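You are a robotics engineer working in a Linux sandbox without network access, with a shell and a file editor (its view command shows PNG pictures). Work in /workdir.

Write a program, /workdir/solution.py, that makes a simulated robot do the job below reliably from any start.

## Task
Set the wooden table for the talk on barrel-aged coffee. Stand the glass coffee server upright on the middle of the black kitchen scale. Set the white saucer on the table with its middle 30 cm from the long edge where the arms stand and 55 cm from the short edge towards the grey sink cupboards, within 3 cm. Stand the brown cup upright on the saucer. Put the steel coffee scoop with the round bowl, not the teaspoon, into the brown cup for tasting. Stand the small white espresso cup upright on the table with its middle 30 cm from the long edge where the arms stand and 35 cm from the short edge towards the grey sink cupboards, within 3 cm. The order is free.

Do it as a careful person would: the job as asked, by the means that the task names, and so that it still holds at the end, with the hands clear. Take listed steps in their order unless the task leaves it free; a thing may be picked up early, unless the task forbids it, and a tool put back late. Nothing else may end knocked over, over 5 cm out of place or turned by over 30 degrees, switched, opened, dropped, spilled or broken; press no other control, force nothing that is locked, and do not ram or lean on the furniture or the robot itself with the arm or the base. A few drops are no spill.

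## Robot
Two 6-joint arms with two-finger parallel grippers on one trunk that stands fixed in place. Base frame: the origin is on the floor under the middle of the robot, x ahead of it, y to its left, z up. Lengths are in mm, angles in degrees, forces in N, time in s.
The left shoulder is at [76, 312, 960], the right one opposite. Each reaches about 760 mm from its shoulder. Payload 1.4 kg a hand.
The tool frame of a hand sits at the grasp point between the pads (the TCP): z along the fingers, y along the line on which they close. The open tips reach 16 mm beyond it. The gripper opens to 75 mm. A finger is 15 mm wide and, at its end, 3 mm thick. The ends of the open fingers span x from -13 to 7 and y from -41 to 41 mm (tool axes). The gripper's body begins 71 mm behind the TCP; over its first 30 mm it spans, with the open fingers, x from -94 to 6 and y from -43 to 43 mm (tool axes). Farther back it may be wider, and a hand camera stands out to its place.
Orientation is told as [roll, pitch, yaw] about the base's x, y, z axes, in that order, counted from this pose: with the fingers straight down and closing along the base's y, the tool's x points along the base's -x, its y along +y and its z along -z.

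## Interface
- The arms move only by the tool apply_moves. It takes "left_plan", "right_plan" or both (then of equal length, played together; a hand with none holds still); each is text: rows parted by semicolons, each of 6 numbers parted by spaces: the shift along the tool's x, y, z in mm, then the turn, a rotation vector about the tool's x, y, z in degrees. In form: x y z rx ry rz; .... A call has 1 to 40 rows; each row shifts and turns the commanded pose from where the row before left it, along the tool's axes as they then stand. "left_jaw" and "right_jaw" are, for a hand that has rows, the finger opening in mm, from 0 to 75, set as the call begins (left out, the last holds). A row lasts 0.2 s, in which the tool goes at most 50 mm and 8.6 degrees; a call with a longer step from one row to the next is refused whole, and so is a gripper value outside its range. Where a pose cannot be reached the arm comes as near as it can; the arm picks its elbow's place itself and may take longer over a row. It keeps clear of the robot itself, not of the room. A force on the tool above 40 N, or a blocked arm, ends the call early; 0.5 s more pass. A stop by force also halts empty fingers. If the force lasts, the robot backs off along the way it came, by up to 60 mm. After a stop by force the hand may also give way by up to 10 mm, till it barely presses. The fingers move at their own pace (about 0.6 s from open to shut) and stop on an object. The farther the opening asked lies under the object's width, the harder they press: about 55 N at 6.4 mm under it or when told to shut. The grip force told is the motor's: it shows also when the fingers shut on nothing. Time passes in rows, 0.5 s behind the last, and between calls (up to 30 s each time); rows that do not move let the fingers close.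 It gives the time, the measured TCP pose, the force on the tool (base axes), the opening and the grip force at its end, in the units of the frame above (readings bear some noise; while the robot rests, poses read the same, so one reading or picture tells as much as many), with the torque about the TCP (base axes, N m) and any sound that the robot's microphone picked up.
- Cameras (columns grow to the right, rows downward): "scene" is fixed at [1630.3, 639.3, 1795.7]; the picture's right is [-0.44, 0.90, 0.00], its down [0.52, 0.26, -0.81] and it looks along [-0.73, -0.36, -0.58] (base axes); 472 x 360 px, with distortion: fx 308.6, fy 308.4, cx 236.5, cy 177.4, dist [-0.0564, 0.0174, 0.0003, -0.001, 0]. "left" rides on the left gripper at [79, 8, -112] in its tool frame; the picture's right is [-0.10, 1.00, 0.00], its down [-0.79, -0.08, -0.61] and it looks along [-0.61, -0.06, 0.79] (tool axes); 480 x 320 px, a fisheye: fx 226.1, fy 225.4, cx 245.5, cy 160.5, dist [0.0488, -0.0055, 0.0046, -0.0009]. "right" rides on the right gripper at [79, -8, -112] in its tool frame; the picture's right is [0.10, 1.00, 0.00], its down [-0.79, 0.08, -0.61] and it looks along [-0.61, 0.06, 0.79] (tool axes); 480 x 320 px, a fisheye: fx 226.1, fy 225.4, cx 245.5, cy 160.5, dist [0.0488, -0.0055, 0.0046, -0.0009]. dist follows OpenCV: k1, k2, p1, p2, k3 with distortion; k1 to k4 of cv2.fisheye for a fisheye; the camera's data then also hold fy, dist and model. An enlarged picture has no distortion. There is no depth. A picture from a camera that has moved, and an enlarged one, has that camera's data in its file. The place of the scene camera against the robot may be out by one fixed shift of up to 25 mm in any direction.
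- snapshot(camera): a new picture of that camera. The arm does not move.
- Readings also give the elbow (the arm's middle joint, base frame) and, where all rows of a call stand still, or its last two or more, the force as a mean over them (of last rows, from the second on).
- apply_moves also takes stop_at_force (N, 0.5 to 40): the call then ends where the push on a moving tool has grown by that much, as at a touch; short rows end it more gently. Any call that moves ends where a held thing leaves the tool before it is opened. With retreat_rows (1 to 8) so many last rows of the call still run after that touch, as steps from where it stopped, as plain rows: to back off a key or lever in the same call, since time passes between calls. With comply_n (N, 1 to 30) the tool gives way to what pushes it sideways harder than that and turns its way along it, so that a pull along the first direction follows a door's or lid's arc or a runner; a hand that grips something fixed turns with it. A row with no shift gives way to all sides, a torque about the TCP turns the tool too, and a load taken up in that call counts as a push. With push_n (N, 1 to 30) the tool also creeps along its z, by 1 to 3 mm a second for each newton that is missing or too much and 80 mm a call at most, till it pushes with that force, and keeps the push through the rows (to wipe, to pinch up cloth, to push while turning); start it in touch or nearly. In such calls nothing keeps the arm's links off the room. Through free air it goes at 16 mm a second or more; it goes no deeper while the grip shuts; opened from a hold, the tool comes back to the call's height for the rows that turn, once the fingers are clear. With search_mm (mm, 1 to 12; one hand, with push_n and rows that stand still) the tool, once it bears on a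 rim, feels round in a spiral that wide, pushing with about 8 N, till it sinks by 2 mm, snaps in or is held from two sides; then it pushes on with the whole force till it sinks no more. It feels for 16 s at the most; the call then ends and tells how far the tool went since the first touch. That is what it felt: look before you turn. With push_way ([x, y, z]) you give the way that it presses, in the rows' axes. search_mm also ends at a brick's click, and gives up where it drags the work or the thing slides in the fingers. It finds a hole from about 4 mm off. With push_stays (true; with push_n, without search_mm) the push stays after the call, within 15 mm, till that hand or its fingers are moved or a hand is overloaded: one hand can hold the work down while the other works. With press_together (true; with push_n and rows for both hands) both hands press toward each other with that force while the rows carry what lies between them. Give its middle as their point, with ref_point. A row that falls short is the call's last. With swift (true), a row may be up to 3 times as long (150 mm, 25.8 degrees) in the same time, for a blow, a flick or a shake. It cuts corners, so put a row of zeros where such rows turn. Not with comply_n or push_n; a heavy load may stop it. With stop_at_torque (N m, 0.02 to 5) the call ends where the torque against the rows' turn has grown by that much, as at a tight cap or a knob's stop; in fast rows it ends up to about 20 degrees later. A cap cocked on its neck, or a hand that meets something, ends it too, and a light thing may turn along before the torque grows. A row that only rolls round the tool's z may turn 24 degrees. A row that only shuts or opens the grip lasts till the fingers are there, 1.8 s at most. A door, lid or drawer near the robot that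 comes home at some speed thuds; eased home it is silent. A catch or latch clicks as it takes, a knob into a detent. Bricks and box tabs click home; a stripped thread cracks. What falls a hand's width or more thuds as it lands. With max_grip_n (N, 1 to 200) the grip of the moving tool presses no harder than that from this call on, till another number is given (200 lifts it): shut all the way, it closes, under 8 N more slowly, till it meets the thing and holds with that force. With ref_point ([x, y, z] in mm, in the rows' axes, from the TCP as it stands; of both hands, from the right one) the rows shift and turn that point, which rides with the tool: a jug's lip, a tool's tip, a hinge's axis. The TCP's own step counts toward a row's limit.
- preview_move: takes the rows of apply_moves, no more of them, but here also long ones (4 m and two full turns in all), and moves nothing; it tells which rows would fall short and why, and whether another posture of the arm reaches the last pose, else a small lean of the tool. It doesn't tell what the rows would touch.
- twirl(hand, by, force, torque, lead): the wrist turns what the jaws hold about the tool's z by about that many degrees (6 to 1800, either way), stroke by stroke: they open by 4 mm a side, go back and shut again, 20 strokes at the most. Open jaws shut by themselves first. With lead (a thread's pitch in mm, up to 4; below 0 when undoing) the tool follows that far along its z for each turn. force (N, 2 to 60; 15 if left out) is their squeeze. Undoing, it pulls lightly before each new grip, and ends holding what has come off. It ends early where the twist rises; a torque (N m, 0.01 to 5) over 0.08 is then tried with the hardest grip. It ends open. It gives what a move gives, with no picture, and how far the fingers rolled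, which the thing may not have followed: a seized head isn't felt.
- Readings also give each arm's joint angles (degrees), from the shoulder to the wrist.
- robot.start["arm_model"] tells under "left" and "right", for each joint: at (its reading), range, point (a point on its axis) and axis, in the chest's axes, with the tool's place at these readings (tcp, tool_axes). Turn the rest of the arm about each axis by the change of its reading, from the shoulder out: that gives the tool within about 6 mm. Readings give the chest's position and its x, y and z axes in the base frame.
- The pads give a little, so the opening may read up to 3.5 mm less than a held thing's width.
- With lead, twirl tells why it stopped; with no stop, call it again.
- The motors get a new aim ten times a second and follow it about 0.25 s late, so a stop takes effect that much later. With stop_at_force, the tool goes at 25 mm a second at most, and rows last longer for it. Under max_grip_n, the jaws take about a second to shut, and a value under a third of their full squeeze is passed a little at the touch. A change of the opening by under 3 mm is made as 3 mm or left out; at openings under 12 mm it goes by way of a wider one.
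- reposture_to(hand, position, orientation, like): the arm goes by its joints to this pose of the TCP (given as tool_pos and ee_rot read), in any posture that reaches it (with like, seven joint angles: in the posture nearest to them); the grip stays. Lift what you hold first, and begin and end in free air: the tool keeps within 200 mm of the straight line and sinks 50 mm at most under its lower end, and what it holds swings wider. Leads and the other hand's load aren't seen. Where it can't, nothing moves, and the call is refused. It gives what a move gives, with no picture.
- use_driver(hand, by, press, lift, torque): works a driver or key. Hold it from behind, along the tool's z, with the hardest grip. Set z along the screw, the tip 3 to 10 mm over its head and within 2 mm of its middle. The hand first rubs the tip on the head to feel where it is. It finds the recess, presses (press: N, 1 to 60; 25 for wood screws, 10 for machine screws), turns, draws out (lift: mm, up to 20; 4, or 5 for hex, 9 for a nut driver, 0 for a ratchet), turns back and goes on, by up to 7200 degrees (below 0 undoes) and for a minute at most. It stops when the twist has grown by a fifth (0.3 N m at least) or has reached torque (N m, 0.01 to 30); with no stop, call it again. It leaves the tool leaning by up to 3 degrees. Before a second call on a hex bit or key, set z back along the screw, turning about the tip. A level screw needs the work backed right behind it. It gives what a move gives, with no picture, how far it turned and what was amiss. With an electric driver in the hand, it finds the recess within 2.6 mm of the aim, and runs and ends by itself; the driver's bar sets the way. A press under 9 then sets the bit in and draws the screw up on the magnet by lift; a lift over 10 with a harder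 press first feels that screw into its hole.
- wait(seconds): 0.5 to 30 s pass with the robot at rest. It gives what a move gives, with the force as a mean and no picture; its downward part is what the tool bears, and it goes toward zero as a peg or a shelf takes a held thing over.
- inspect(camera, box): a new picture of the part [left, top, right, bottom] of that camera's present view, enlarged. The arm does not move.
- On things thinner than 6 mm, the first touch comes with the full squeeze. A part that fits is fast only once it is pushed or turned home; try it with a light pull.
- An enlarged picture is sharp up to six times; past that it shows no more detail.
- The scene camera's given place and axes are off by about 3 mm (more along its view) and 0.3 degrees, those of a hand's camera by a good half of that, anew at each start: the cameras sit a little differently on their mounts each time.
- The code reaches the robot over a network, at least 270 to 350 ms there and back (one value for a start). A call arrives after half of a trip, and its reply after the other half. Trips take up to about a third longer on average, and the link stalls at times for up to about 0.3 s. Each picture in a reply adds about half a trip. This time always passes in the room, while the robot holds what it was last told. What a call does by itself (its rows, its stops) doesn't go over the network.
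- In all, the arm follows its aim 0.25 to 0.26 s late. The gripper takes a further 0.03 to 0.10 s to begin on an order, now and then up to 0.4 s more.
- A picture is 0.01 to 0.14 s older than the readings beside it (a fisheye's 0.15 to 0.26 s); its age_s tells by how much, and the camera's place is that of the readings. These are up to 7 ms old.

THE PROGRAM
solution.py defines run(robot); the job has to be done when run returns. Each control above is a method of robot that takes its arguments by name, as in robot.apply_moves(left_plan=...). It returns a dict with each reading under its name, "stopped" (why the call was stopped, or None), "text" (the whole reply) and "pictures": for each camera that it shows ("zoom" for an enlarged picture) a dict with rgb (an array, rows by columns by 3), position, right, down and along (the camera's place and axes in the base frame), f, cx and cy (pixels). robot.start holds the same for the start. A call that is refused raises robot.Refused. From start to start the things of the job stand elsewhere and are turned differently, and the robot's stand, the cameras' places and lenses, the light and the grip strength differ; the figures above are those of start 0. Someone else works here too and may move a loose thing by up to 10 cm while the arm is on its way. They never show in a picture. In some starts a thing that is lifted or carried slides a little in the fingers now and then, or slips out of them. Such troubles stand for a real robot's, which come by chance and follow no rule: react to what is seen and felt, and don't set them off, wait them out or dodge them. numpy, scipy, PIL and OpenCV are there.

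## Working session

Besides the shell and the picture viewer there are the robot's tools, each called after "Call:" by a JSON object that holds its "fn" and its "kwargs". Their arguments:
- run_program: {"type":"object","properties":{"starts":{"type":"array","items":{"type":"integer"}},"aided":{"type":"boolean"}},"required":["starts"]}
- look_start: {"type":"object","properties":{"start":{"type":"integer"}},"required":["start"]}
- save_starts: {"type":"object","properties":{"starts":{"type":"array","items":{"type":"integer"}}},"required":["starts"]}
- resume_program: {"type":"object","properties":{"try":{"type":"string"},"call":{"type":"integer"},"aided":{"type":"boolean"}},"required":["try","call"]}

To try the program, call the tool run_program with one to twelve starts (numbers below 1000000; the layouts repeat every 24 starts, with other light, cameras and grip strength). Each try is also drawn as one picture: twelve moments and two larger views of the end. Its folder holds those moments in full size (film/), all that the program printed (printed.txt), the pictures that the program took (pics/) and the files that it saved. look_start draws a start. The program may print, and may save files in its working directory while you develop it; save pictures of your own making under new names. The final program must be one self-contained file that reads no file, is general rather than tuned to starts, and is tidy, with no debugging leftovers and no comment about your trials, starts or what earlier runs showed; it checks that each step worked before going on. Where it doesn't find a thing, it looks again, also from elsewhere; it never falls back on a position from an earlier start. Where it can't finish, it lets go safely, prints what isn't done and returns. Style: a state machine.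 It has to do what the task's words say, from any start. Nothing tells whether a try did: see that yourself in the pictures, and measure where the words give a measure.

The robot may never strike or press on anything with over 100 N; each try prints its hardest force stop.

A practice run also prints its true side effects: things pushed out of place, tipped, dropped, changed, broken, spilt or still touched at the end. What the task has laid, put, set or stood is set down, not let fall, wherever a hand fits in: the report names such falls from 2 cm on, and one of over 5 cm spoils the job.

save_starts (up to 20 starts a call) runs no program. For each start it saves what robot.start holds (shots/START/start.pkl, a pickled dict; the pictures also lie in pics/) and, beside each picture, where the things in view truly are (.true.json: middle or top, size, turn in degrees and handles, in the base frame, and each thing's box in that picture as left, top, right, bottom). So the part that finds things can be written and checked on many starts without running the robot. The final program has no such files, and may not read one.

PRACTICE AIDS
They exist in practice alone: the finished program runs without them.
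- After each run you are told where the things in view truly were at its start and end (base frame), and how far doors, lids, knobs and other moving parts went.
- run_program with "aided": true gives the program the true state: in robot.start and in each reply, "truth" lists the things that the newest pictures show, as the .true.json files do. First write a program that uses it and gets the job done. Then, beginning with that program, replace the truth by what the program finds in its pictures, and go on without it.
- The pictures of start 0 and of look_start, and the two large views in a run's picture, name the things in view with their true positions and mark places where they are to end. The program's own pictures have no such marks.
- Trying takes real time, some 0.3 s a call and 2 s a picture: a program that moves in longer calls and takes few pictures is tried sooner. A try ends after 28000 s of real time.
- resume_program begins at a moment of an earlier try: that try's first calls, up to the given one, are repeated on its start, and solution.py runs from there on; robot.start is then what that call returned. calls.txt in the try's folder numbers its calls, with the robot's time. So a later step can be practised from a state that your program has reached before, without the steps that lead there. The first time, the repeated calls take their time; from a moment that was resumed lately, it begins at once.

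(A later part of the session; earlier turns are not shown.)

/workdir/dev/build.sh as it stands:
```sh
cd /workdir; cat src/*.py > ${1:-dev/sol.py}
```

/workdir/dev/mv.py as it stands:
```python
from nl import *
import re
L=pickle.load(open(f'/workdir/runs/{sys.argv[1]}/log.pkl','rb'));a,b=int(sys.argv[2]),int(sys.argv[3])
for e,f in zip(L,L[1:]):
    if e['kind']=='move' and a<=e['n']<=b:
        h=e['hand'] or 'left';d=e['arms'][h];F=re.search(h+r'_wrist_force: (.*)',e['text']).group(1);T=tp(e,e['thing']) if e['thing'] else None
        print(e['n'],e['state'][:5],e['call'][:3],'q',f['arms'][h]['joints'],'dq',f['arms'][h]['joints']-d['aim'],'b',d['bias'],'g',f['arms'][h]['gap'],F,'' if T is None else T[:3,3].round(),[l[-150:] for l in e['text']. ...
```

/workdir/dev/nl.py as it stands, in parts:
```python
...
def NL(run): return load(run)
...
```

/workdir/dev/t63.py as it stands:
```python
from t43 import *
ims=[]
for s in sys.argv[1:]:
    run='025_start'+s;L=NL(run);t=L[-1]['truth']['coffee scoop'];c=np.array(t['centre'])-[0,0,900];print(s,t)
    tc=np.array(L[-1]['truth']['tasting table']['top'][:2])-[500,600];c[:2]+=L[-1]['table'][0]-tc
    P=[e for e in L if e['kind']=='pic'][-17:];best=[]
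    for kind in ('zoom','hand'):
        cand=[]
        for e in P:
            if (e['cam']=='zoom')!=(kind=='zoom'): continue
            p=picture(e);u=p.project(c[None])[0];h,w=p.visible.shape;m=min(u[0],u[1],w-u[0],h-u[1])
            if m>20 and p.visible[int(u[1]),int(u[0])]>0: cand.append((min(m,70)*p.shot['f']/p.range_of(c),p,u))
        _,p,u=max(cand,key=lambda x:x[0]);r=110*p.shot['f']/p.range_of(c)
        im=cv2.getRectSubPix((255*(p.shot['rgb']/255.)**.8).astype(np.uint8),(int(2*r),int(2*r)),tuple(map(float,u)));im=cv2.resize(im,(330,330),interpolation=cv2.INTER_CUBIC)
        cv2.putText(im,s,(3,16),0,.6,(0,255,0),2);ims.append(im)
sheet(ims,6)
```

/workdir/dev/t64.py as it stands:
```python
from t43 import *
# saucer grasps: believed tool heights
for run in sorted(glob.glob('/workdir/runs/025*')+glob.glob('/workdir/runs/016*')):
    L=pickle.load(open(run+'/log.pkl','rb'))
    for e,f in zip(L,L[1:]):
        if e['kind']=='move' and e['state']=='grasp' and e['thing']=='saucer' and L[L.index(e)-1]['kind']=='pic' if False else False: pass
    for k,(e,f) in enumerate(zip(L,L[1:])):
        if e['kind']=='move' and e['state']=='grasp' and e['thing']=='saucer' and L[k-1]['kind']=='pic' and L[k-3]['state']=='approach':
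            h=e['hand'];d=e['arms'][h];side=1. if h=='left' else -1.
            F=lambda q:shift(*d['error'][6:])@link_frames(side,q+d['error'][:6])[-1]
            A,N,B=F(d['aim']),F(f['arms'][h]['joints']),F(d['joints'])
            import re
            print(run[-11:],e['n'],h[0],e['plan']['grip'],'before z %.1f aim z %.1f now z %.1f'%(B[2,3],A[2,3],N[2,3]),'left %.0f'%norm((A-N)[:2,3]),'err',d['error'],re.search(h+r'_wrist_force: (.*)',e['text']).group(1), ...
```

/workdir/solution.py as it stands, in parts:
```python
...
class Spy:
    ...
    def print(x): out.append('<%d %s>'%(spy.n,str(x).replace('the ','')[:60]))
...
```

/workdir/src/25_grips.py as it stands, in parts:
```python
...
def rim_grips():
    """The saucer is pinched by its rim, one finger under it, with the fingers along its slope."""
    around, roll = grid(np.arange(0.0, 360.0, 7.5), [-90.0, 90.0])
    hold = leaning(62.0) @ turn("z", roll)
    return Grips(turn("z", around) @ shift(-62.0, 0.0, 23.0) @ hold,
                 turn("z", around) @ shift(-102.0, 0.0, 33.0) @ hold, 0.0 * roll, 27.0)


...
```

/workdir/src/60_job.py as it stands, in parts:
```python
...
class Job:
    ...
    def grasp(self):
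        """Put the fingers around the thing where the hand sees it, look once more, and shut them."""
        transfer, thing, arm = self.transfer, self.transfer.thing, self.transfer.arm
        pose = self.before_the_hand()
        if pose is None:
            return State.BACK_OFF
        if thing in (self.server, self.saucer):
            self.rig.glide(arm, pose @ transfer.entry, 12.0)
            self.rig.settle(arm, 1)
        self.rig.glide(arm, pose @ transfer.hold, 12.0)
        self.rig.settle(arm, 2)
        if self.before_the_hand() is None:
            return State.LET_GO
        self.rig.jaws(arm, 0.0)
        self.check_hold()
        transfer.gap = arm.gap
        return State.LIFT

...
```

Call:
{"fn": "run_program", "kwargs": {"starts": [0,1,2,3,5,6,7,9,11,12,14,20], "aided": true}}

```text
start 0: the program ran to its end; ended at 766 s after 431 calls; force stops 0; side effects: none; picture: runs/026_start0/film.png
truly, at the start (base frame, mm): coffee server middle [457.0, 378.0, 960.0], turned 91.0 degrees; kitchen scale pan top [638.0, 556.0, 918.0], turned -90.0 degrees; saucer middle [687.0, 304.0, 910.0], turned -152.0 degrees; tasting table top [800.0, 325.0, 900.0], turned -90.0 degrees; coffee cup middle [384.0, 213.0, 929.0], turned -113.0 degrees; espresso cup middle [467.0, 3.0, 922.0], turned 54.0 degrees; coffee scoop middle [392.0, 571.0, 912.0], turned -85.0 degrees; server lid middle [457.0, 389.0, 1017.0], turned 91.0 degrees; kitchen scale middle [620.0, 556.0, 909.0], turned -90.0 degrees
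truly, at the end (base frame, mm): coffee server middle [635.0, 540.0, 978.0], turned 116.0 degrees; saucer middle [603.0, 278.0, 910.0], turned -169.0 degrees; tasting table top [800.0, 325.0, 900.0], turned -90.0 degrees; coffee cup middle [607.0, 288.0, 935.0], turned -113.0 degrees; espresso cup middle [597.0, 66.0, 922.0], turned 52.0 degrees; coffee scoop middle [466.0, 308.0, 922.0], turned 165.0 degrees
truly, parts that move: kitchen scale tare button slides from 0 (shut) to 2 (open) mm: -0 at the start, -0 to -0 on the way, -0 at the end
LOOK[4, 4] esp/l147 ser/l21 <104 server has slipped in fingers> LOOK[8, 7] ser/l21 sau/l92 bro/l2 sco/l10 <290 scoop has been moved> LOOK[12, 11] sco/l10 <346 DROP r53 z105 p27 r-14> <350 watch: scoop is not in fingers> LOOK[16, 15] LOOK[19, 18] LOOK[23, 22] <431 not done: scoop was not found> cpu 105

start 1: the program ran to its end; ended at 860 s after 539 calls; force stops 0; side effects: none; picture: runs/026_start1/film.png
truly, at the start (base frame, mm): coffee server middle [442.0, 1.0, 960.0], turned -90.0 degrees; kitchen scale pan top [630.0, 170.0, 918.0], turned -90.0 degrees; saucer middle [649.0, -47.0, 910.0], turned -43.0 degrees; tasting table top [850.0, -125.0, 900.0], turned -90.0 degrees; coffee cup middle [397.0, -186.0, 929.0], turned -96.0 degrees; espresso cup middle [432.0, -486.0, 922.0], turned -56.0 degrees; coffee scoop middle [437.0, 299.0, 912.0], turned 77.0 degrees; kitchen scale tare button middle [526.0, 115.0, 919.0], slid to -0.0 (shut 0.0, open 2.0); kitchen scale middle [612.0, 170.0, 909.0], turned -90.0 degrees; server lid middle [442.0, -10.0, 1017.0], turned -90.0 degrees
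truly, at the end (base frame, mm): coffee server middle [632.0, 183.0, 978.0], turned -114.0 degrees; saucer middle [647.0, -175.0, 910.0], turned -75.0 degrees; tasting table top [850.0, -125.0, 900.0], turned -90.0 degrees; coffee cup middle [655.0, -162.0, 935.0], turned -98.0 degrees; espresso cup middle [652.0, -372.0, 922.0], turned -51.0 degrees; coffee scoop middle [625.0, -163.0, 959.0], turned 167.0 degrees
truly, parts that move: kitchen scale tare button slides from 0 (shut) to 2 (open) mm: -0 at the start, -0 to -0 on the way, -0 at the end
LOOK[3, 3] esp/r45 ser/l11 sau/l93 bro/r93 sco/l1 <301 DROP r109 z69 p30 r59> <305 watch: scoop is not in fingers> LOOK[7, 6] sco/r9 <372 DROP r71 z107 p29 r-41> <376 watch: scoop is not in fingers> LOOK[11, 9] sco/l10 <445 DROP r49 z107 p30 r59> <449 watch: scoop is not in fingers> LOOK[13, 12] sco/r8 cpu 96

start 2: the program ran to its end; ended at 984 s after 515 calls; force stops 0; side effects: none; picture: runs/026_start2/film.png
truly, at the start (base frame, mm): coffee server middle [387.0, 324.0, 960.0], turned -2.0 degrees; kitchen scale pan top [638.0, 484.0, 918.0], turned -90.0 degrees; saucer middle [680.0, 216.0, 910.0], turned -156.0 degrees; tasting table top [800.0, 225.0, 900.0], turned -90.0 degrees; coffee cup middle [368.0, 149.0, 929.0], turned 64.0 degrees; espresso cup middle [509.0, -73.0, 922.0], turned -95.0 degrees; coffee scoop middle [423.0, 648.0, 912.0], turned 124.0 degrees; server lid middle [398.0, 324.0, 1017.0], turned -2.0 degrees; kitchen scale tare button middle [534.0, 429.0, 919.0], slid to -0.0 (shut 0.0, open 2.0)
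truly, at the end (base frame, mm): coffee server middle [629.0, 478.0, 978.0], turned 33.0 degrees; saucer middle [597.0, 173.0, 910.0], turned 152.0 degrees; tasting table top [800.0, 225.0, 900.0], turned -90.0 degrees; coffee cup middle [595.0, 162.0, 935.0], turned 66.0 degrees; espresso cup middle [608.0, -18.0, 922.0], turned -94.0 degrees; coffee scoop middle [579.0, 152.0, 959.0], turned -130.0 degrees
truly, parts that move: kitchen scale tare button slides from 0 (shut) to 2 (open) mm: -0 at the start, -0 to -0 on the way, -0 at the end
LOOK[4, 3] esp/r15 ser/l10 <98 server has slipped in fingers> LOOK[8, 6] ser/l7 <154 server has slipped in fingers> LOOK[12, 10] ser/l15 sau/l0 bro/l134 sco/l19 <364 DROP r91 z89 p29 r-41> <368 watch: scoop is not in fingers> LOOK[16, 14] sco/l1 <433 DROP r31 z104 p28 r28> <437 watch: scoop is not in fingers> LOOK[20, 17] LOOK[24, 21] LOOK[28, 25] <515 not done: scoop was not found> cpu 125

start 3: the program ran to its end; ended at 854 s after 507 calls; force stops 0; side effects: none; picture: runs/026_start3/film.png
truly, at the start (base frame, mm): coffee server middle [521.0, 87.0, 960.0], turned 179.0 degrees; kitchen scale pan top [688.0, 305.0, 918.0], turned -90.0 degrees; saucer middle [723.0, 7.0, 910.0], turned -70.0 degrees; tasting table top [850.0, 75.0, 900.0], turned -90.0 degrees; coffee cup middle [462.0, -67.0, 929.0], turned 170.0 degrees; espresso cup middle [492.0, -367.0, 922.0], turned -4.0 degrees; coffee scoop middle [480.0, 297.0, 912.0], turned -48.0 degrees; server lid middle [510.0, 87.0, 1017.0], turned 179.0 degrees; kitchen scale middle [670.0, 305.0, 909.0], turned -90.0 degrees
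truly, at the end (base frame, mm): coffee server middle [692.0, 291.0, 978.0], turned 102.0 degrees; saucer middle [649.0, 19.0, 910.0], turned -69.0 degrees; tasting table top [850.0, 75.0, 900.0], turned -90.0 degrees; coffee cup middle [666.0, 15.0, 935.0], turned 174.0 degrees; espresso cup middle [648.0, -174.0, 922.0], turned -15.0 degrees; coffee scoop middle [620.0, 23.0, 960.0], turned -177.0 degrees
truly, parts that move: kitchen scale tare button slides from 0 (shut) to 2 (open) mm: -0 at the start, -0 to -0 on the way, -0 at the end
LOOK[4, 4] esp/r33 ser*/l6 ser/l19 sau/l87 bro/l173 sco/l3 <297 DROP r118 z48 p30 r51> <301 watch: scoop is not in fingers> LOOK[7, 8] sco/r9 <359 DROP r118 z72 p28 r-53> <363 watch: scoop is not in fingers> LOOK[10, 11] sco/l8 <422 DROP r104 z101 p29 r53> <426 watch: scoop is not in fingers> LOOK[13, 14] sco/r10 cpu 103

start 5: the program ran to its end; ended at 982 s after 512 calls; force stops 0; side effects: none; picture: runs/026_start5/film.png
truly, at the start (base frame, mm): coffee server middle [449.0, 249.0, 960.0], turned -139.0 degrees; kitchen scale pan top [688.0, 430.0, 918.0], turned -90.0 degrees; saucer middle [707.0, 231.0, 910.0], turned -16.0 degrees; tasting table top [850.0, 75.0, 900.0], turned -90.0 degrees; coffee cup middle [409.0, -28.0, 929.0], turned 11.0 degrees; espresso cup middle [510.0, -269.0, 922.0], turned 86.0 degrees; coffee scoop middle [400.0, 486.0, 912.0], turned 47.0 degrees; server lid middle [441.0, 242.0, 1017.0], turned -138.0 degrees
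truly, at the end (base frame, mm): coffee server middle [683.0, 442.0, 978.0], turned -57.0 degrees; saucer middle [655.0, 24.0, 910.0], turned -69.0 degrees; tasting table top [850.0, 75.0, 900.0], turned -90.0 degrees; coffee cup middle [645.0, 24.0, 935.0], turned 9.0 degrees; espresso cup middle [653.0, -187.0, 922.0], turned 87.0 degrees; coffee scoop middle [618.0, 19.0, 963.0], turned 180.0 degrees
truly, parts that move: kitchen scale tare button slides from 0 (shut) to 2 (open) mm: -0 at the start, -0 to -0 on the way, -0 at the end
LOOK[4, 4] esp/r123 ser/l9 sau/l2 bro/l137 sco/l3 <240 DROP r106 z95 p29 r52> <244 watch: scoop is not in fingers> LOOK[8, 8] sco/r9 <276 scoop is not before hand> LOOK[11, 12] sco/r8 <330 DROP r71 z104 p30 r-52> <334 watch: scoop is not in fingers> LOOK[14, 16] sco/l10 <381 carry: stopped in row 5 (left hand): held thing left tool; c> LOOK[18, 20] sco/l9 <439 DROP r19 z107 p29 r52> <443 watch: scoop is not in fingers> LOOK[21, 24] LOOK[24, 28] LOOK[28, 32] <512 not done: scoop was not found> cpu 128

start 6: the program ran to its end; ended at 1020 s after 588 calls; force stops 0; side effects: none; picture: runs/026_start6/film.png
truly, at the start (base frame, mm): coffee server middle [500.0, 119.0, 960.0], turned -90.0 degrees; kitchen scale pan top [688.0, 288.0, 918.0], turned -90.0 degrees; saucer middle [711.0, -18.0, 910.0], turned 23.0 degrees; tasting table top [850.0, 75.0, 900.0], turned -90.0 degrees; coffee cup middle [440.0, -91.0, 929.0], turned -3.0 degrees; espresso cup middle [610.0, -315.0, 922.0], turned 53.0 degrees; coffee scoop middle [469.0, 379.0, 912.0], turned 132.0 degrees; server lid middle [500.0, 108.0, 1017.0], turned -90.0 degrees; kitchen scale middle [670.0, 288.0, 909.0], turned -90.0 degrees
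truly, at the end (base frame, mm): coffee server middle [693.0, 300.0, 978.0], turned -102.0 degrees; saucer middle [647.0, 25.0, 910.0], turned 23.0 degrees; tasting table top [850.0, 75.0, 900.0], turned -90.0 degrees; coffee cup middle [641.0, 29.0, 935.0], turned -7.0 degrees; espresso cup middle [649.0, -181.0, 922.0], turned 49.0 degrees; coffee scoop middle [623.0, 37.0, 960.0], turned 176.0 degrees
truly, parts that move: kitchen scale tare button slides from 0 (shut) to 2 (open) mm: -0 at the start, -0 to -0 on the way, -0 at the end
LOOK[4, 4] esp/r171 <48 espresso cup is not before hand> LOOK[8, 8] ser/l11 sau/l89 <143 scale has been moved> LOOK[12, 12] sau/l89 bro/l161 esp/r159 sco/l0 <352 DROP r128 z42 p39 r35> <356 watch: scoop is not in fingers> LOOK[16, 15] sco/r8 <420 DROP r117 z71 p29 r-52> <424 watch: scoop is not in fingers> LOOK[20, 18] sco/l9 <491 DROP r83 z98 p29 r52> <495 watch: scoop is not in fingers> LOOK[22, 21] sco/r10 cpu 158

start 7: the program ran to its end; ended at 465 s after 269 calls; force stops 0; side effects: none; picture: runs/026_start7/film.png
truly, at the start (base frame, mm): coffee server middle [525.0, -143.0, 960.0], turned 1.0 degrees; kitchen scale pan top [738.0, 89.0, 918.0], turned -90.0 degrees; saucer middle [827.0, -166.0, 910.0], turned -78.0 degrees; tasting table top [900.0, -175.0, 900.0], turned -90.0 degrees; coffee cup middle [526.0, -296.0, 929.0], turned -5.0 degrees; espresso cup middle [538.0, -520.0, 922.0], turned -104.0 degrees; coffee scoop middle [443.0, 81.0, 912.0], turned 58.0 degrees; server lid middle [536.0, -143.0, 1017.0], turned 1.0 degrees; kitchen scale tare button middle [634.0, 34.0, 919.0], slid to -0.0 (shut 0.0, open 2.0)
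truly, at the end (base frame, mm): coffee server middle [734.0, 83.0, 978.0], turned 20.0 degrees; kitchen scale pan top [738.0, 89.0, 918.0], turned -90.0 degrees; saucer middle [853.0, -156.0, 910.0], turned -73.0 degrees; tasting table top [900.0, -175.0, 900.0], turned -90.0 degrees; coffee cup middle [526.0, -296.0, 929.0], turned -5.0 degrees; espresso cup middle [709.0, -422.0, 922.0], turned -107.0 degrees; coffee scoop middle [443.0, 81.0, 912.0], turned 58.0 degrees
truly, parts that move: kitchen scale tare button slides from 0 (shut) to 2 (open) mm: -0 at the start, -0 to -0 on the way, -0 at the end
LOOK[4, 4] esp/r107 ser/l15 <106 left arm sags far under its load> sau/r4 <182 grasp: saucer is not in fingers> LOOK[8, 8] LOOK[11, 12] LOOK[15, 16] <269 not done: saucer is not in its place> <269 not done: brown cup is not in its place> <269 not done: scoop is not in its place> cpu 68

start 9: the program ran to its end; ended at 776 s after 445 calls; force stops 0; side effects: none; picture: runs/026_start9/film.png
truly, at the start (base frame, mm): coffee server middle [488.0, 115.0, 960.0], turned -136.0 degrees; kitchen scale pan top [688.0, 315.0, 918.0], turned -90.0 degrees; saucer middle [756.0, 116.0, 910.0], turned -28.0 degrees; tasting table top [850.0, -25.0, 900.0], turned -90.0 degrees; coffee cup middle [430.0, -96.0, 929.0], turned -142.0 degrees; espresso cup middle [576.0, -259.0, 922.0], turned -66.0 degrees; coffee scoop middle [426.0, 283.0, 912.0], turned 2.0 degrees; server lid middle [480.0, 107.0, 1017.0], turned -136.0 degrees; kitchen scale middle [670.0, 315.0, 909.0], turned -90.0 degrees
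truly, at the end (base frame, mm): coffee server middle [698.0, 302.0, 978.0], turned 109.0 degrees; saucer middle [647.0, -72.0, 910.0], turned -83.0 degrees; tasting table top [850.0, -25.0, 900.0], turned -90.0 degrees; coffee cup middle [663.0, -62.0, 935.0], turned -142.0 degrees; espresso cup middle [654.0, -264.0, 922.0], turned -69.0 degrees; coffee scoop middle [653.0, -109.0, 963.0], turned -78.0 degrees
truly, parts that move: kitchen scale tare button slides from 0 (shut) to 2 (open) mm: -0 at the start, -0 to -0 on the way, -0 at the end
LOOK[4, 4] esp/r69 ser*/l6 ser/l19 sau/l2 <187 saucer is not before hand> LOOK[8, 8] sau/l2 bro/r142 sco/l2 <357 DROP r21 z107 p29 r52> <361 watch: scoop is not in fingers> LOOK[11, 11] LOOK[15, 15] LOOK[19, 19] <445 not done: scoop was not found> cpu 103

start 11: the program ran to its end; ended at 906 s after 503 calls; force stops 0; side effects: none; picture: runs/026_start11/film.png
truly, at the start (base frame, mm): coffee server middle [381.0, 456.0, 960.0], turned -44.0 degrees; kitchen scale pan top [638.0, 596.0, 918.0], turned -90.0 degrees; saucer middle [753.0, 339.0, 910.0], turned 16.0 degrees; tasting table top [800.0, 225.0, 900.0], turned -90.0 degrees; coffee cup middle [402.0, 254.0, 929.0], turned -107.0 degrees; espresso cup middle [352.0, -45.0, 922.0], turned 135.0 degrees; coffee scoop middle [384.0, 699.0, 912.0], turned 33.0 degrees; server lid middle [389.0, 448.0, 1017.0], turned -44.0 degrees
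truly, at the end (base frame, mm): coffee server middle [625.0, 597.0, 978.0], turned -45.0 degrees; saucer middle [603.0, 173.0, 910.0], turned 31.0 degrees; tasting table top [800.0, 225.0, 900.0], turned -90.0 degrees; coffee cup middle [609.0, 183.0, 935.0], turned -113.0 degrees; espresso cup middle [612.0, -33.0, 922.0], turned 131.0 degrees; coffee scoop middle [571.0, 201.0, 965.0], turned 142.0 degrees
truly, parts that move: kitchen scale tare button slides from 0 (shut) to 2 (open) mm: -0 at the start, -0 to -0 on the way, -0 at the end
LOOK[4, 4] esp/r201 sau/l7 bro/l69 ser/l11 sco*/l5 <249 scoop is not before hand> LOOK[7, 7] sco*/l4 sco/l9 <351 DROP r9 z110 p28 r-41> <355 watch: scoop is not in fingers> LOOK[11, 11] sco/l10 <392 scoop is not before hand> LOOK[15, 15] sco/l10 <426 scoop is not before hand> LOOK[18, 18] LOOK[22, 22] LOOK[26, 26] <503 not done: scoop was not found> cpu 135

start 12: the program ran to its end; ended at 1116 s after 639 calls; force stops 0; side effects: none; picture: runs/026_start12/film.png
truly, at the start (base frame, mm): coffee server middle [433.0, 293.0, 960.0], turned 166.0 degrees; kitchen scale pan top [625.0, 470.0, 918.0], turned -90.0 degrees; saucer middle [647.0, 234.0, 910.0], turned 137.0 degrees; tasting table top [850.0, 175.0, 900.0], turned -90.0 degrees; coffee cup middle [457.0, 13.0, 929.0], turned 25.0 degrees; espresso cup middle [416.0, -203.0, 922.0], turned -116.0 degrees; coffee scoop middle [390.0, 478.0, 912.0], turned -121.0 degrees; server lid middle [422.0, 296.0, 1017.0], turned 166.0 degrees; kitchen scale tare button middle [521.0, 415.0, 919.0], slid to -0.0 (shut 0.0, open 2.0); kitchen scale middle [607.0, 470.0, 909.0], turned -90.0 degrees
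truly, at the end (base frame, mm): coffee server middle [630.0, 458.0, 978.0], turned 104.0 degrees; saucer middle [652.0, 121.0, 910.0], turned 121.0 degrees; tasting table top [850.0, 175.0, 900.0], turned -90.0 degrees; coffee cup middle [647.0, 114.0, 935.0], turned 39.0 degrees; espresso cup middle [658.0, -68.0, 922.0], turned -116.0 degrees; coffee scoop middle [628.0, 131.0, 960.0], turned 174.0 degrees
truly, parts that move: kitchen scale tare button slides from 0 (shut) to 2 (open) mm: -0 at the start, -0 to -0 on the way, -0 at the end
LOOK[4, 4] esp/r28 ser*/l6 ser/l19 <146 scoop has been moved> LOOK[8, 8] ser/l19 <201 server has slipped in fingers> LOOK[12, 12] ser/l19 sau/l93 bro/l160 sco/l10 <406 DROP r127 z41 p27 r40> <410 watch: scoop is not in fingers> LOOK[16, 16] sco/l9 <463 DROP r137 z43 p28 r50> <467 watch: scoop is not in fingers> LOOK[20, 20] sco/l0 <519 DROP r120 z62 p28 r41> <523 watch: scoop is not in fingers> LOOK[23, 24] sco/r9 <560 scoop is not before hand> LOOK[26, 28] sco/r8 cpu 133

start 14: the program ran to its end; ended at 736 s after 459 calls; force stops 0; side effects: none; picture: runs/026_start14/film.png
truly, at the start (base frame, mm): coffee server middle [493.0, 76.0, 960.0], turned -147.0 degrees; kitchen scale pan top [738.0, 259.0, 918.0], turned -90.0 degrees; saucer middle [783.0, -17.0, 910.0], turned 96.0 degrees; tasting table top [900.0, -75.0, 900.0], turned -90.0 degrees; coffee cup middle [531.0, -97.0, 929.0], turned 10.0 degrees; espresso cup middle [516.0, -232.0, 922.0], turned 86.0 degrees; coffee scoop middle [455.0, 288.0, 912.0], turned -101.0 degrees; server lid middle [484.0, 70.0, 1017.0], turned -147.0 degrees; kitchen scale middle [720.0, 259.0, 909.0], turned -90.0 degrees
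truly, at the end (base frame, mm): coffee server middle [728.0, 270.0, 978.0], turned -51.0 degrees; saucer middle [699.0, -128.0, 910.0], turned 127.0 degrees; tasting table top [900.0, -75.0, 900.0], turned -90.0 degrees; coffee cup middle [689.0, -123.0, 935.0], turned 0.0 degrees; espresso cup middle [709.0, -333.0, 922.0], turned 85.0 degrees; coffee scoop middle [654.0, -176.0, 946.0], turned -134.0 degrees
truly, parts that move: kitchen scale tare button slides from 0 (shut) to 2 (open) mm: -0 at the start, -0 to -0 on the way, -0 at the end
LOOK[4, 4] esp/r137 ser/l9 sau*/l89 sau/r5 bro/r197 sco/l2 <359 DROP r36 z107 p31 r58> <363 watch: scoop is not in fingers> LOOK[8, 7] LOOK[10, 10] LOOK[13, 13] <459 not done: scoop was not found> cpu 119

start 20: the program ran to its end; ended at 611 s after 380 calls; force stops 0; side effects: none; picture: runs/026_start20/film.png
truly, at the start (base frame, mm): coffee server middle [500.0, 254.0, 960.0], turned -90.0 degrees; kitchen scale pan top [688.0, 423.0, 918.0], turned -90.0 degrees; saucer middle [665.0, 181.0, 910.0], turned 92.0 degrees; tasting table top [850.0, 75.0, 900.0], turned -90.0 degrees; coffee cup middle [482.0, 20.0, 929.0], turned 137.0 degrees; espresso cup middle [425.0, -219.0, 922.0], turned -160.0 degrees; coffee scoop middle [463.0, 453.0, 912.0], turned -52.0 degrees; server lid middle [500.0, 243.0, 1017.0], turned -90.0 degrees; kitchen scale middle [670.0, 423.0, 909.0], turned -90.0 degrees
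truly, at the end (base frame, mm): coffee server middle [692.0, 434.0, 978.0], turned -92.0 degrees; kitchen scale pan top [688.0, 423.0, 918.0], turned -90.0 degrees; saucer middle [650.0, 22.0, 910.0], turned 39.0 degrees; tasting table top [850.0, 75.0, 900.0], turned -90.0 degrees; coffee cup middle [663.0, 15.0, 935.0], turned 135.0 degrees; espresso cup middle [664.0, -168.0, 922.0], turned -155.0 degrees; coffee scoop middle [626.0, 6.0, 961.0], turned -144.0 degrees
truly, parts that move: kitchen scale tare button slides from 0 (shut) to 2 (open) mm: -0 at the start, -0 to -0 on the way, -0 at the end
LOOK[4, 4] esp/r51 ser/l11 sau/l92 bro/l65 sco/l3 <283 DROP r32 z106 p29 r52> <287 watch: scoop is not in fingers> LOOK[7, 8] LOOK[11, 12] LOOK[15, 16] <380 not done: scoop was not found> cpu 95
```

```bash
cd /workdir/dev && cp clean_v1.py ../solution.py; python3 mv.py 026_start7 168 186; sed -i "s#'/workdir/runs/025\*')+glob.glob('/workdir/runs/016\*')#'/workdir/runs/026*')#" t64.py; python3 - <<'EOF'
from t43 import *
L=NL('026_start7');print([(e['n'],e['cam']) for e in L if e['kind']=='pic' and 168<e['n']<184])
EOF
python3 t64.py
```

```text
169 appro app q [ 12.3  52.  -22.6   0.3   2.5 -92.1] dq [ 0.1 -1.7  0.8  0.2 -0.   0.2] b [0. 0. 0. 0. 0. 0.] g 26.9 [-7.7, -2.2, 1.7] [ 833. -176.   10.] []
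170 appro app q [ 12.3  53.4 -22.6  -0.1   2.5 -92.1] dq [ 0.1 -0.3  0.8 -0.2 -0.   0.2] b [-0.   1.3 -0.6 -0.2  0.  -0.2] g 26.9 [-5.5, -1.0, 2.2] [ 833. -176.   10.] []
171 appro app q [ 12.2  53.7 -23.1  -0.1   2.5 -92.1] dq [-0.   0.   0.3 -0.2 -0.   0.2] b [-0.1  1.5 -1.2  0.   0.  -0.3] g 26.9 [-8.6, -2.2, 0.2] [ 833. -176.   10.] []
174 grasp app q [ 12.2  53.6 -23.4   0.5   2.5 -92.1] dq [ 0.1  0.7  0.1 -0.5 -0.1  0.3] b [-0.1  1.5 -1.2  0.   0.  -0.3] g 26.9 [-4.9, -0.2, -1.7] [ 833. -176.   10.] []
175 grasp app q [ 12.   53.7 -24.1   1.3   2.8 -92.7] dq [-0.1  0.8 -0.6  0.3  0.2 -0.3] b [-0.2  1.  -1.3  0.4  0.1 -0.5] g 26.9 [-7.4, -0.9, -0.7] [ 833. -176.   10.] []
176 grasp app q [ 12.2  65.6 -47.3  10.4   2.6 -92.6] dq [-0.1 -1.   0.1 -0.8  0.1 -0.3] b [-0.2  1.  -1.3  0.4  0.1 -0.5] g 26.9 [-17.5, -4.1, 0.3] [ 853. -168.   10.] []
177 grasp app q [ 12.2  65.6 -47.3  10.4   2.6 -92.6] dq [-0.1 -1.   0.1 -0.8  0.1 -0.3] b [-0.1  1.8 -1.4  1.   0.  -0.2] g 26.7 [0.2, 0.2, 3.2] [ 853. -168.   10.] []
178 grasp app q [ 12.2  67.4 -48.2  11.6   2.3 -92.2] dq [-0.1  0.8 -0.8  0.4 -0.2  0.1] b [-0.   2.6 -1.4  1.7 -0.1  0. ] g 26.9 [-11.9, -3.1, 0.7] [ 850. -168.   21.] []
181 grasp app q [ 12.3  67.3 -48.1  10.3   2.2 -92.3] dq [ 0.   0.7 -0.7 -0.9 -0.3 -0. ] b [-0.   2.6 -1.4  1.7 -0.1  0. ] g 0.0 [-3.2, -0.9, 2.7] [ 859. -166.   10.] []
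182 grasp app q [ 12.3  67.3 -48.1  10.3   2.2 -92.3] dq [ 0.   0.7 -0.7 -0.9 -0.3 -0. ] b [-0.   2.6 -1.4  1.7 -0.1  0. ] g 0.0 [-4.6, -1.3, 1.3] [ 859. -166.   10.] []
183 let_g app q [ 12.2  67.3 -48.1  11.5   2.2 -92.2] dq [-0.1  0.7 -0.7  0.3 -0.3  0.1] b [-0.   2.6 -1.4  1.7 -0.1  0. ] g 26.9 [-2.9, -0.6, 1.5] [ 859. -166.   10.] []
184 let_g app q [ 12.2  67.3 -48.1  11.5   2.2 -92.2] dq [-0.1  0.7 -0.7  0.3 -0.3  0.1] b [-0.   2.6 -1.4  1.7 -0.1  0. ] g 26.9 [-2.0, -0.8, 2.1] [ 859. -166.   10.] []
185 let_g app q [ 12.2  67.3 -48.1  11.5   2.2 -92.2] dq [-0.1  0.7 -0.7  0.3 -0.3  0.1] b [-0.   2.6 -1.4  1.7 -0.1  0. ] g 26.9 [-2.2, -0.2, 1.8] [ 859. -166.   10.] []
186 let_g app q [ 12.1  55.5 -25.5   1.    2.4 -92.5] dq [ 0.   2.6 -2.  -0.  -0.2 -0.1] b [-0.   2.6 -1.4  1.7 -0.1  0. ] g 26.9 [11.9, 2.2, -0.5] [ 859. -166.   10.] []
[(172, 'zoom'), (173, 'right'), (179, 'zoom'), (180, 'right')]
/026_start0 202 l 92 before z 33.1 aim z 38.0 now z 32.0 left 2 err [ -0.2   0.1  -0.4  -2.6   0.2   0.5 -20.5   0.    0.7] [-5.1, -1.1, -1.0] 
/026_start1 166 l 93 before z 33.4 aim z 35.9 now z 30.7 left 1 err [-0.5  0.6  0.3  1.8  1.8 -1.7  0.1  1.   0.6] [0.9, -1.0, 0.1] 
026_start11 90 l 7 before z 33.6 aim z 35.1 now z 27.6 left 1 err [  0.2   0.6  -1.1  -4.9  -1.6   0.5 -32.6  11.    2.1] [0.5, -0.2, 0.1] 
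026_start12 295 l 93 before z 33.2 aim z 36.4 now z 31.0 left 2 err [ -0.6  -1.   -0.2  -3.3   0.3   0.8 -11.3  10.   -0.3] [-1.7, 0.5, -1.1] 
026_start14 160 l 89 before z 33.5 aim z 37.6 now z 34.9 left 2 err [-0.5  0.1 -0.3 -1.2  1.6  5.2 -2.   4.   1.7] [-6.7, 1.9, 0.0] 
026_start14 214 r 5 before z 29.8 aim z 36.5 now z 28.1 left 1 err [ 1.   0.1  0.  -2.2 -3.2 -0.  -3.9  9.5 -2.1] [0.1, -1.6, -1.2] 
/026_start2 248 l 0 before z 32.9 aim z 36.6 now z 33.4 left 2 err [-1.  -0.   0.  -0.6  2.4  0.9  4.5 -6.6  1.3] [1.5, 0.2, 0.5] 
026_start20 157 l 92 before z 32.3 aim z 33.9 now z 32.8 left 0 err [ 0.2  0.5 -0.2  0.5  0.4 -1.1  1.6 -7.5 -1.2] [1.4, -1.1, 0.2] 
/026_start3 185 l 87 before z 31.8 aim z 36.9 now z 31.7 left 0 err [-0.2  0.   0.4  1.8  1.8  0.6 15.  -4.1 -1. ] [-1.9, 0.4, -2.1] 
/026_start5 125 l 2 before z 33.9 aim z 37.9 now z 32.8 left 1 err [ -0.2  -0.1  -0.2  -1.2   0.5  -5.9 -13.   -7.5   0.9] [-1.3, 1.6, -0.2] 
/026_start6 182 l 89 before z 33.8 aim z 38.1 now z 33.8 left 1 err [-0.5  0.3 -0.5  0.7  1.6 -1.6 -5.  -3.9  1.9] [-2.5, 0.9, -0.7] 
/026_start7 174 r 4 before z 31.0 aim z 39.5 now z 32.3 left 1 err [ 0.  -0.6  0.  -1.8 -0.1  1.  -3.6 -7.6 -3.4] [-4.9, -0.2, -1.7] 
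/026_start9 182 l 2 before z 34.1 aim z 38.0 now z 32.5 left 1 err [ 0.3 -0.1  0.5  3.6 -0.7  0.4  5.7 -0.9 -5.4] [-2.2, 1.3, -0.7] 
/026_start9 227 l 2 before z 32.5 aim z 38.6 now z 32.6 left 0 err [ 0.2 -0.2  0.3  3.8 -0.8  0.4  6.8 -0.6 -5.8] [-2.2, 1.1, 0.7] 
```

```bash
cd /workdir && sed -i 's/if thing in (self.server, self.saucer):/if thing is self.server:/' src/60_job.py && sed -i 's/shift(-102.0, 0.0, 33.0)/shift(-102.0, 0.0, 32.0)/' src/25_grips.py && bash dev/build.sh && cd dev && python3 t43.py 026_start6:143 026_start12:146 026_start0:290 && cp m.png m1.png && sed -i "s/run='025_start'+s;/run=s if 'start' in s else '026_start'+s;/" t63.py && python3 t63.py 0 14 11 2 5 9 && python3 -c "
import cv2,numpy as np;a=cv2.imread('m1.png');b=cv2.imread('m.png');a=np.pad(a,((0,0),(0,b.shape[1]-a.shape[1]),(0,0)));cv2.imwrite('m.png',np.vstack([a,b]))"
```

```text
026_start6:143 scale score 0.54 seen 0.08 [  3.7 -15.   -0. ] true [ 0.9 -1. ] [0.5]
026_start6:143 saucer score 0.87 seen 0.77 [0.  0.2 0. ] true [ 1.4 -0.2] [0.9]
026_start6:143 brown cup score 0.07 seen 0.09 [0. 0. 0.] true [ 0.8 -1.6] [0.]
026_start6:143 server score 0.25 seen 0.18 [0. 0. 0.] true [ 1.4 -2.2] [0.2]
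026_start6:143 espresso cup score 0.83 seen 0.62 [-0.  -0.4  0. ] true [ 1.9 -1.8] [0.8]
026_start6:143 scoop score 0.00 seen 0.00 [0. 0. 0.] true [ 0.8 -4.5] [0.]
026_start12:146 scale score 1.12 seen 0.46 [-0.  -0.1 -0. ] true [ 0.3 -1.6] [1.1]
026_start12:146 saucer score 0.96 seen 1.00 [-0.  -0.2 -0. ] true [-0.1 -4. ] [1.]
026_start12:146 brown cup score 0.55 seen 0.28 [ 0.1  1.9 -0. ] true [ 0.2 -2.1] [0.6]
026_start12:146 espresso cup score 0.00 seen 0.00 [0. 0. 0.] true [ 0.6 -2.8] [0.]
026_start12:146 scoop score 0.00 seen 0.00 [-18.3  62.   -0. ] true [0.4 0.4] [0.7]
026_start0:290 scale score 1.10 seen 0.38 [-1.4  0.9 -0. ] true [2.9 1. ] [1.1]
026_start0:290 saucer score 0.00 seen 0.00 [0. 0. 0.] true [1.7 0.6] [0.]
026_start0:290 brown cup score 0.00 seen 0.00 [0. 0. 0.] true [1.  0.4] [0.]
026_start0:290 server score 1.08 seen 1.00 [0.3 0.1 0. ] true [-2.9 -0.2] [1.1]
026_start0:290 scoop score -0.09 seen 0.83 [ 50.2 -40.1  -0. ] true [ 47.5 -36.4] [0.8]
0 {'name': 'coffee scoop', 'centre': [466.0, 308.0, 922.0], 'size': [147.0, 40.0, 25.0], 'yaw': 165.0, 'tilt': 9, 'foot_top_z': [898.0, 946.0]}
14 {'name': 'coffee scoop', 'centre': [654.0, -176.0, 946.0], 'size': [147.0, 40.0, 25.0], 'yaw': -134.0, 'tilt': 33, 'foot_top_z': [895.0, 998.0]}
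11 {'name': 'coffee scoop', 'centre': [571.0, 201.0, 965.0], 'size': [147.0, 40.0, 25.0], 'yaw': 142.0, 'tilt': 42, 'foot_top_z': [906.0, 1025.0]}
2 {'name': 'coffee scoop', 'centre': [579.0, 152.0, 959.0], 'size': [147.0, 40.0, 25.0], 'yaw': -130.0, 'tilt': 32, 'foot_top_z': [909.0, 1009.0]}
5 {'name': 'coffee scoop', 'centre': [618.0, 19.0, 963.0], 'size': [147.0, 40.0, 25.0], 'yaw': 180.0, 'tilt': 38, 'foot_top_z': [906.0, 1019.0]}
9 {'name': 'coffee scoop', 'centre': [653.0, -109.0, 963.0], 'size': [147.0, 40.0, 25.0], 'yaw': -78.0, 'tilt': 37, 'foot_top_z': [908.0, 1017.0]}
```

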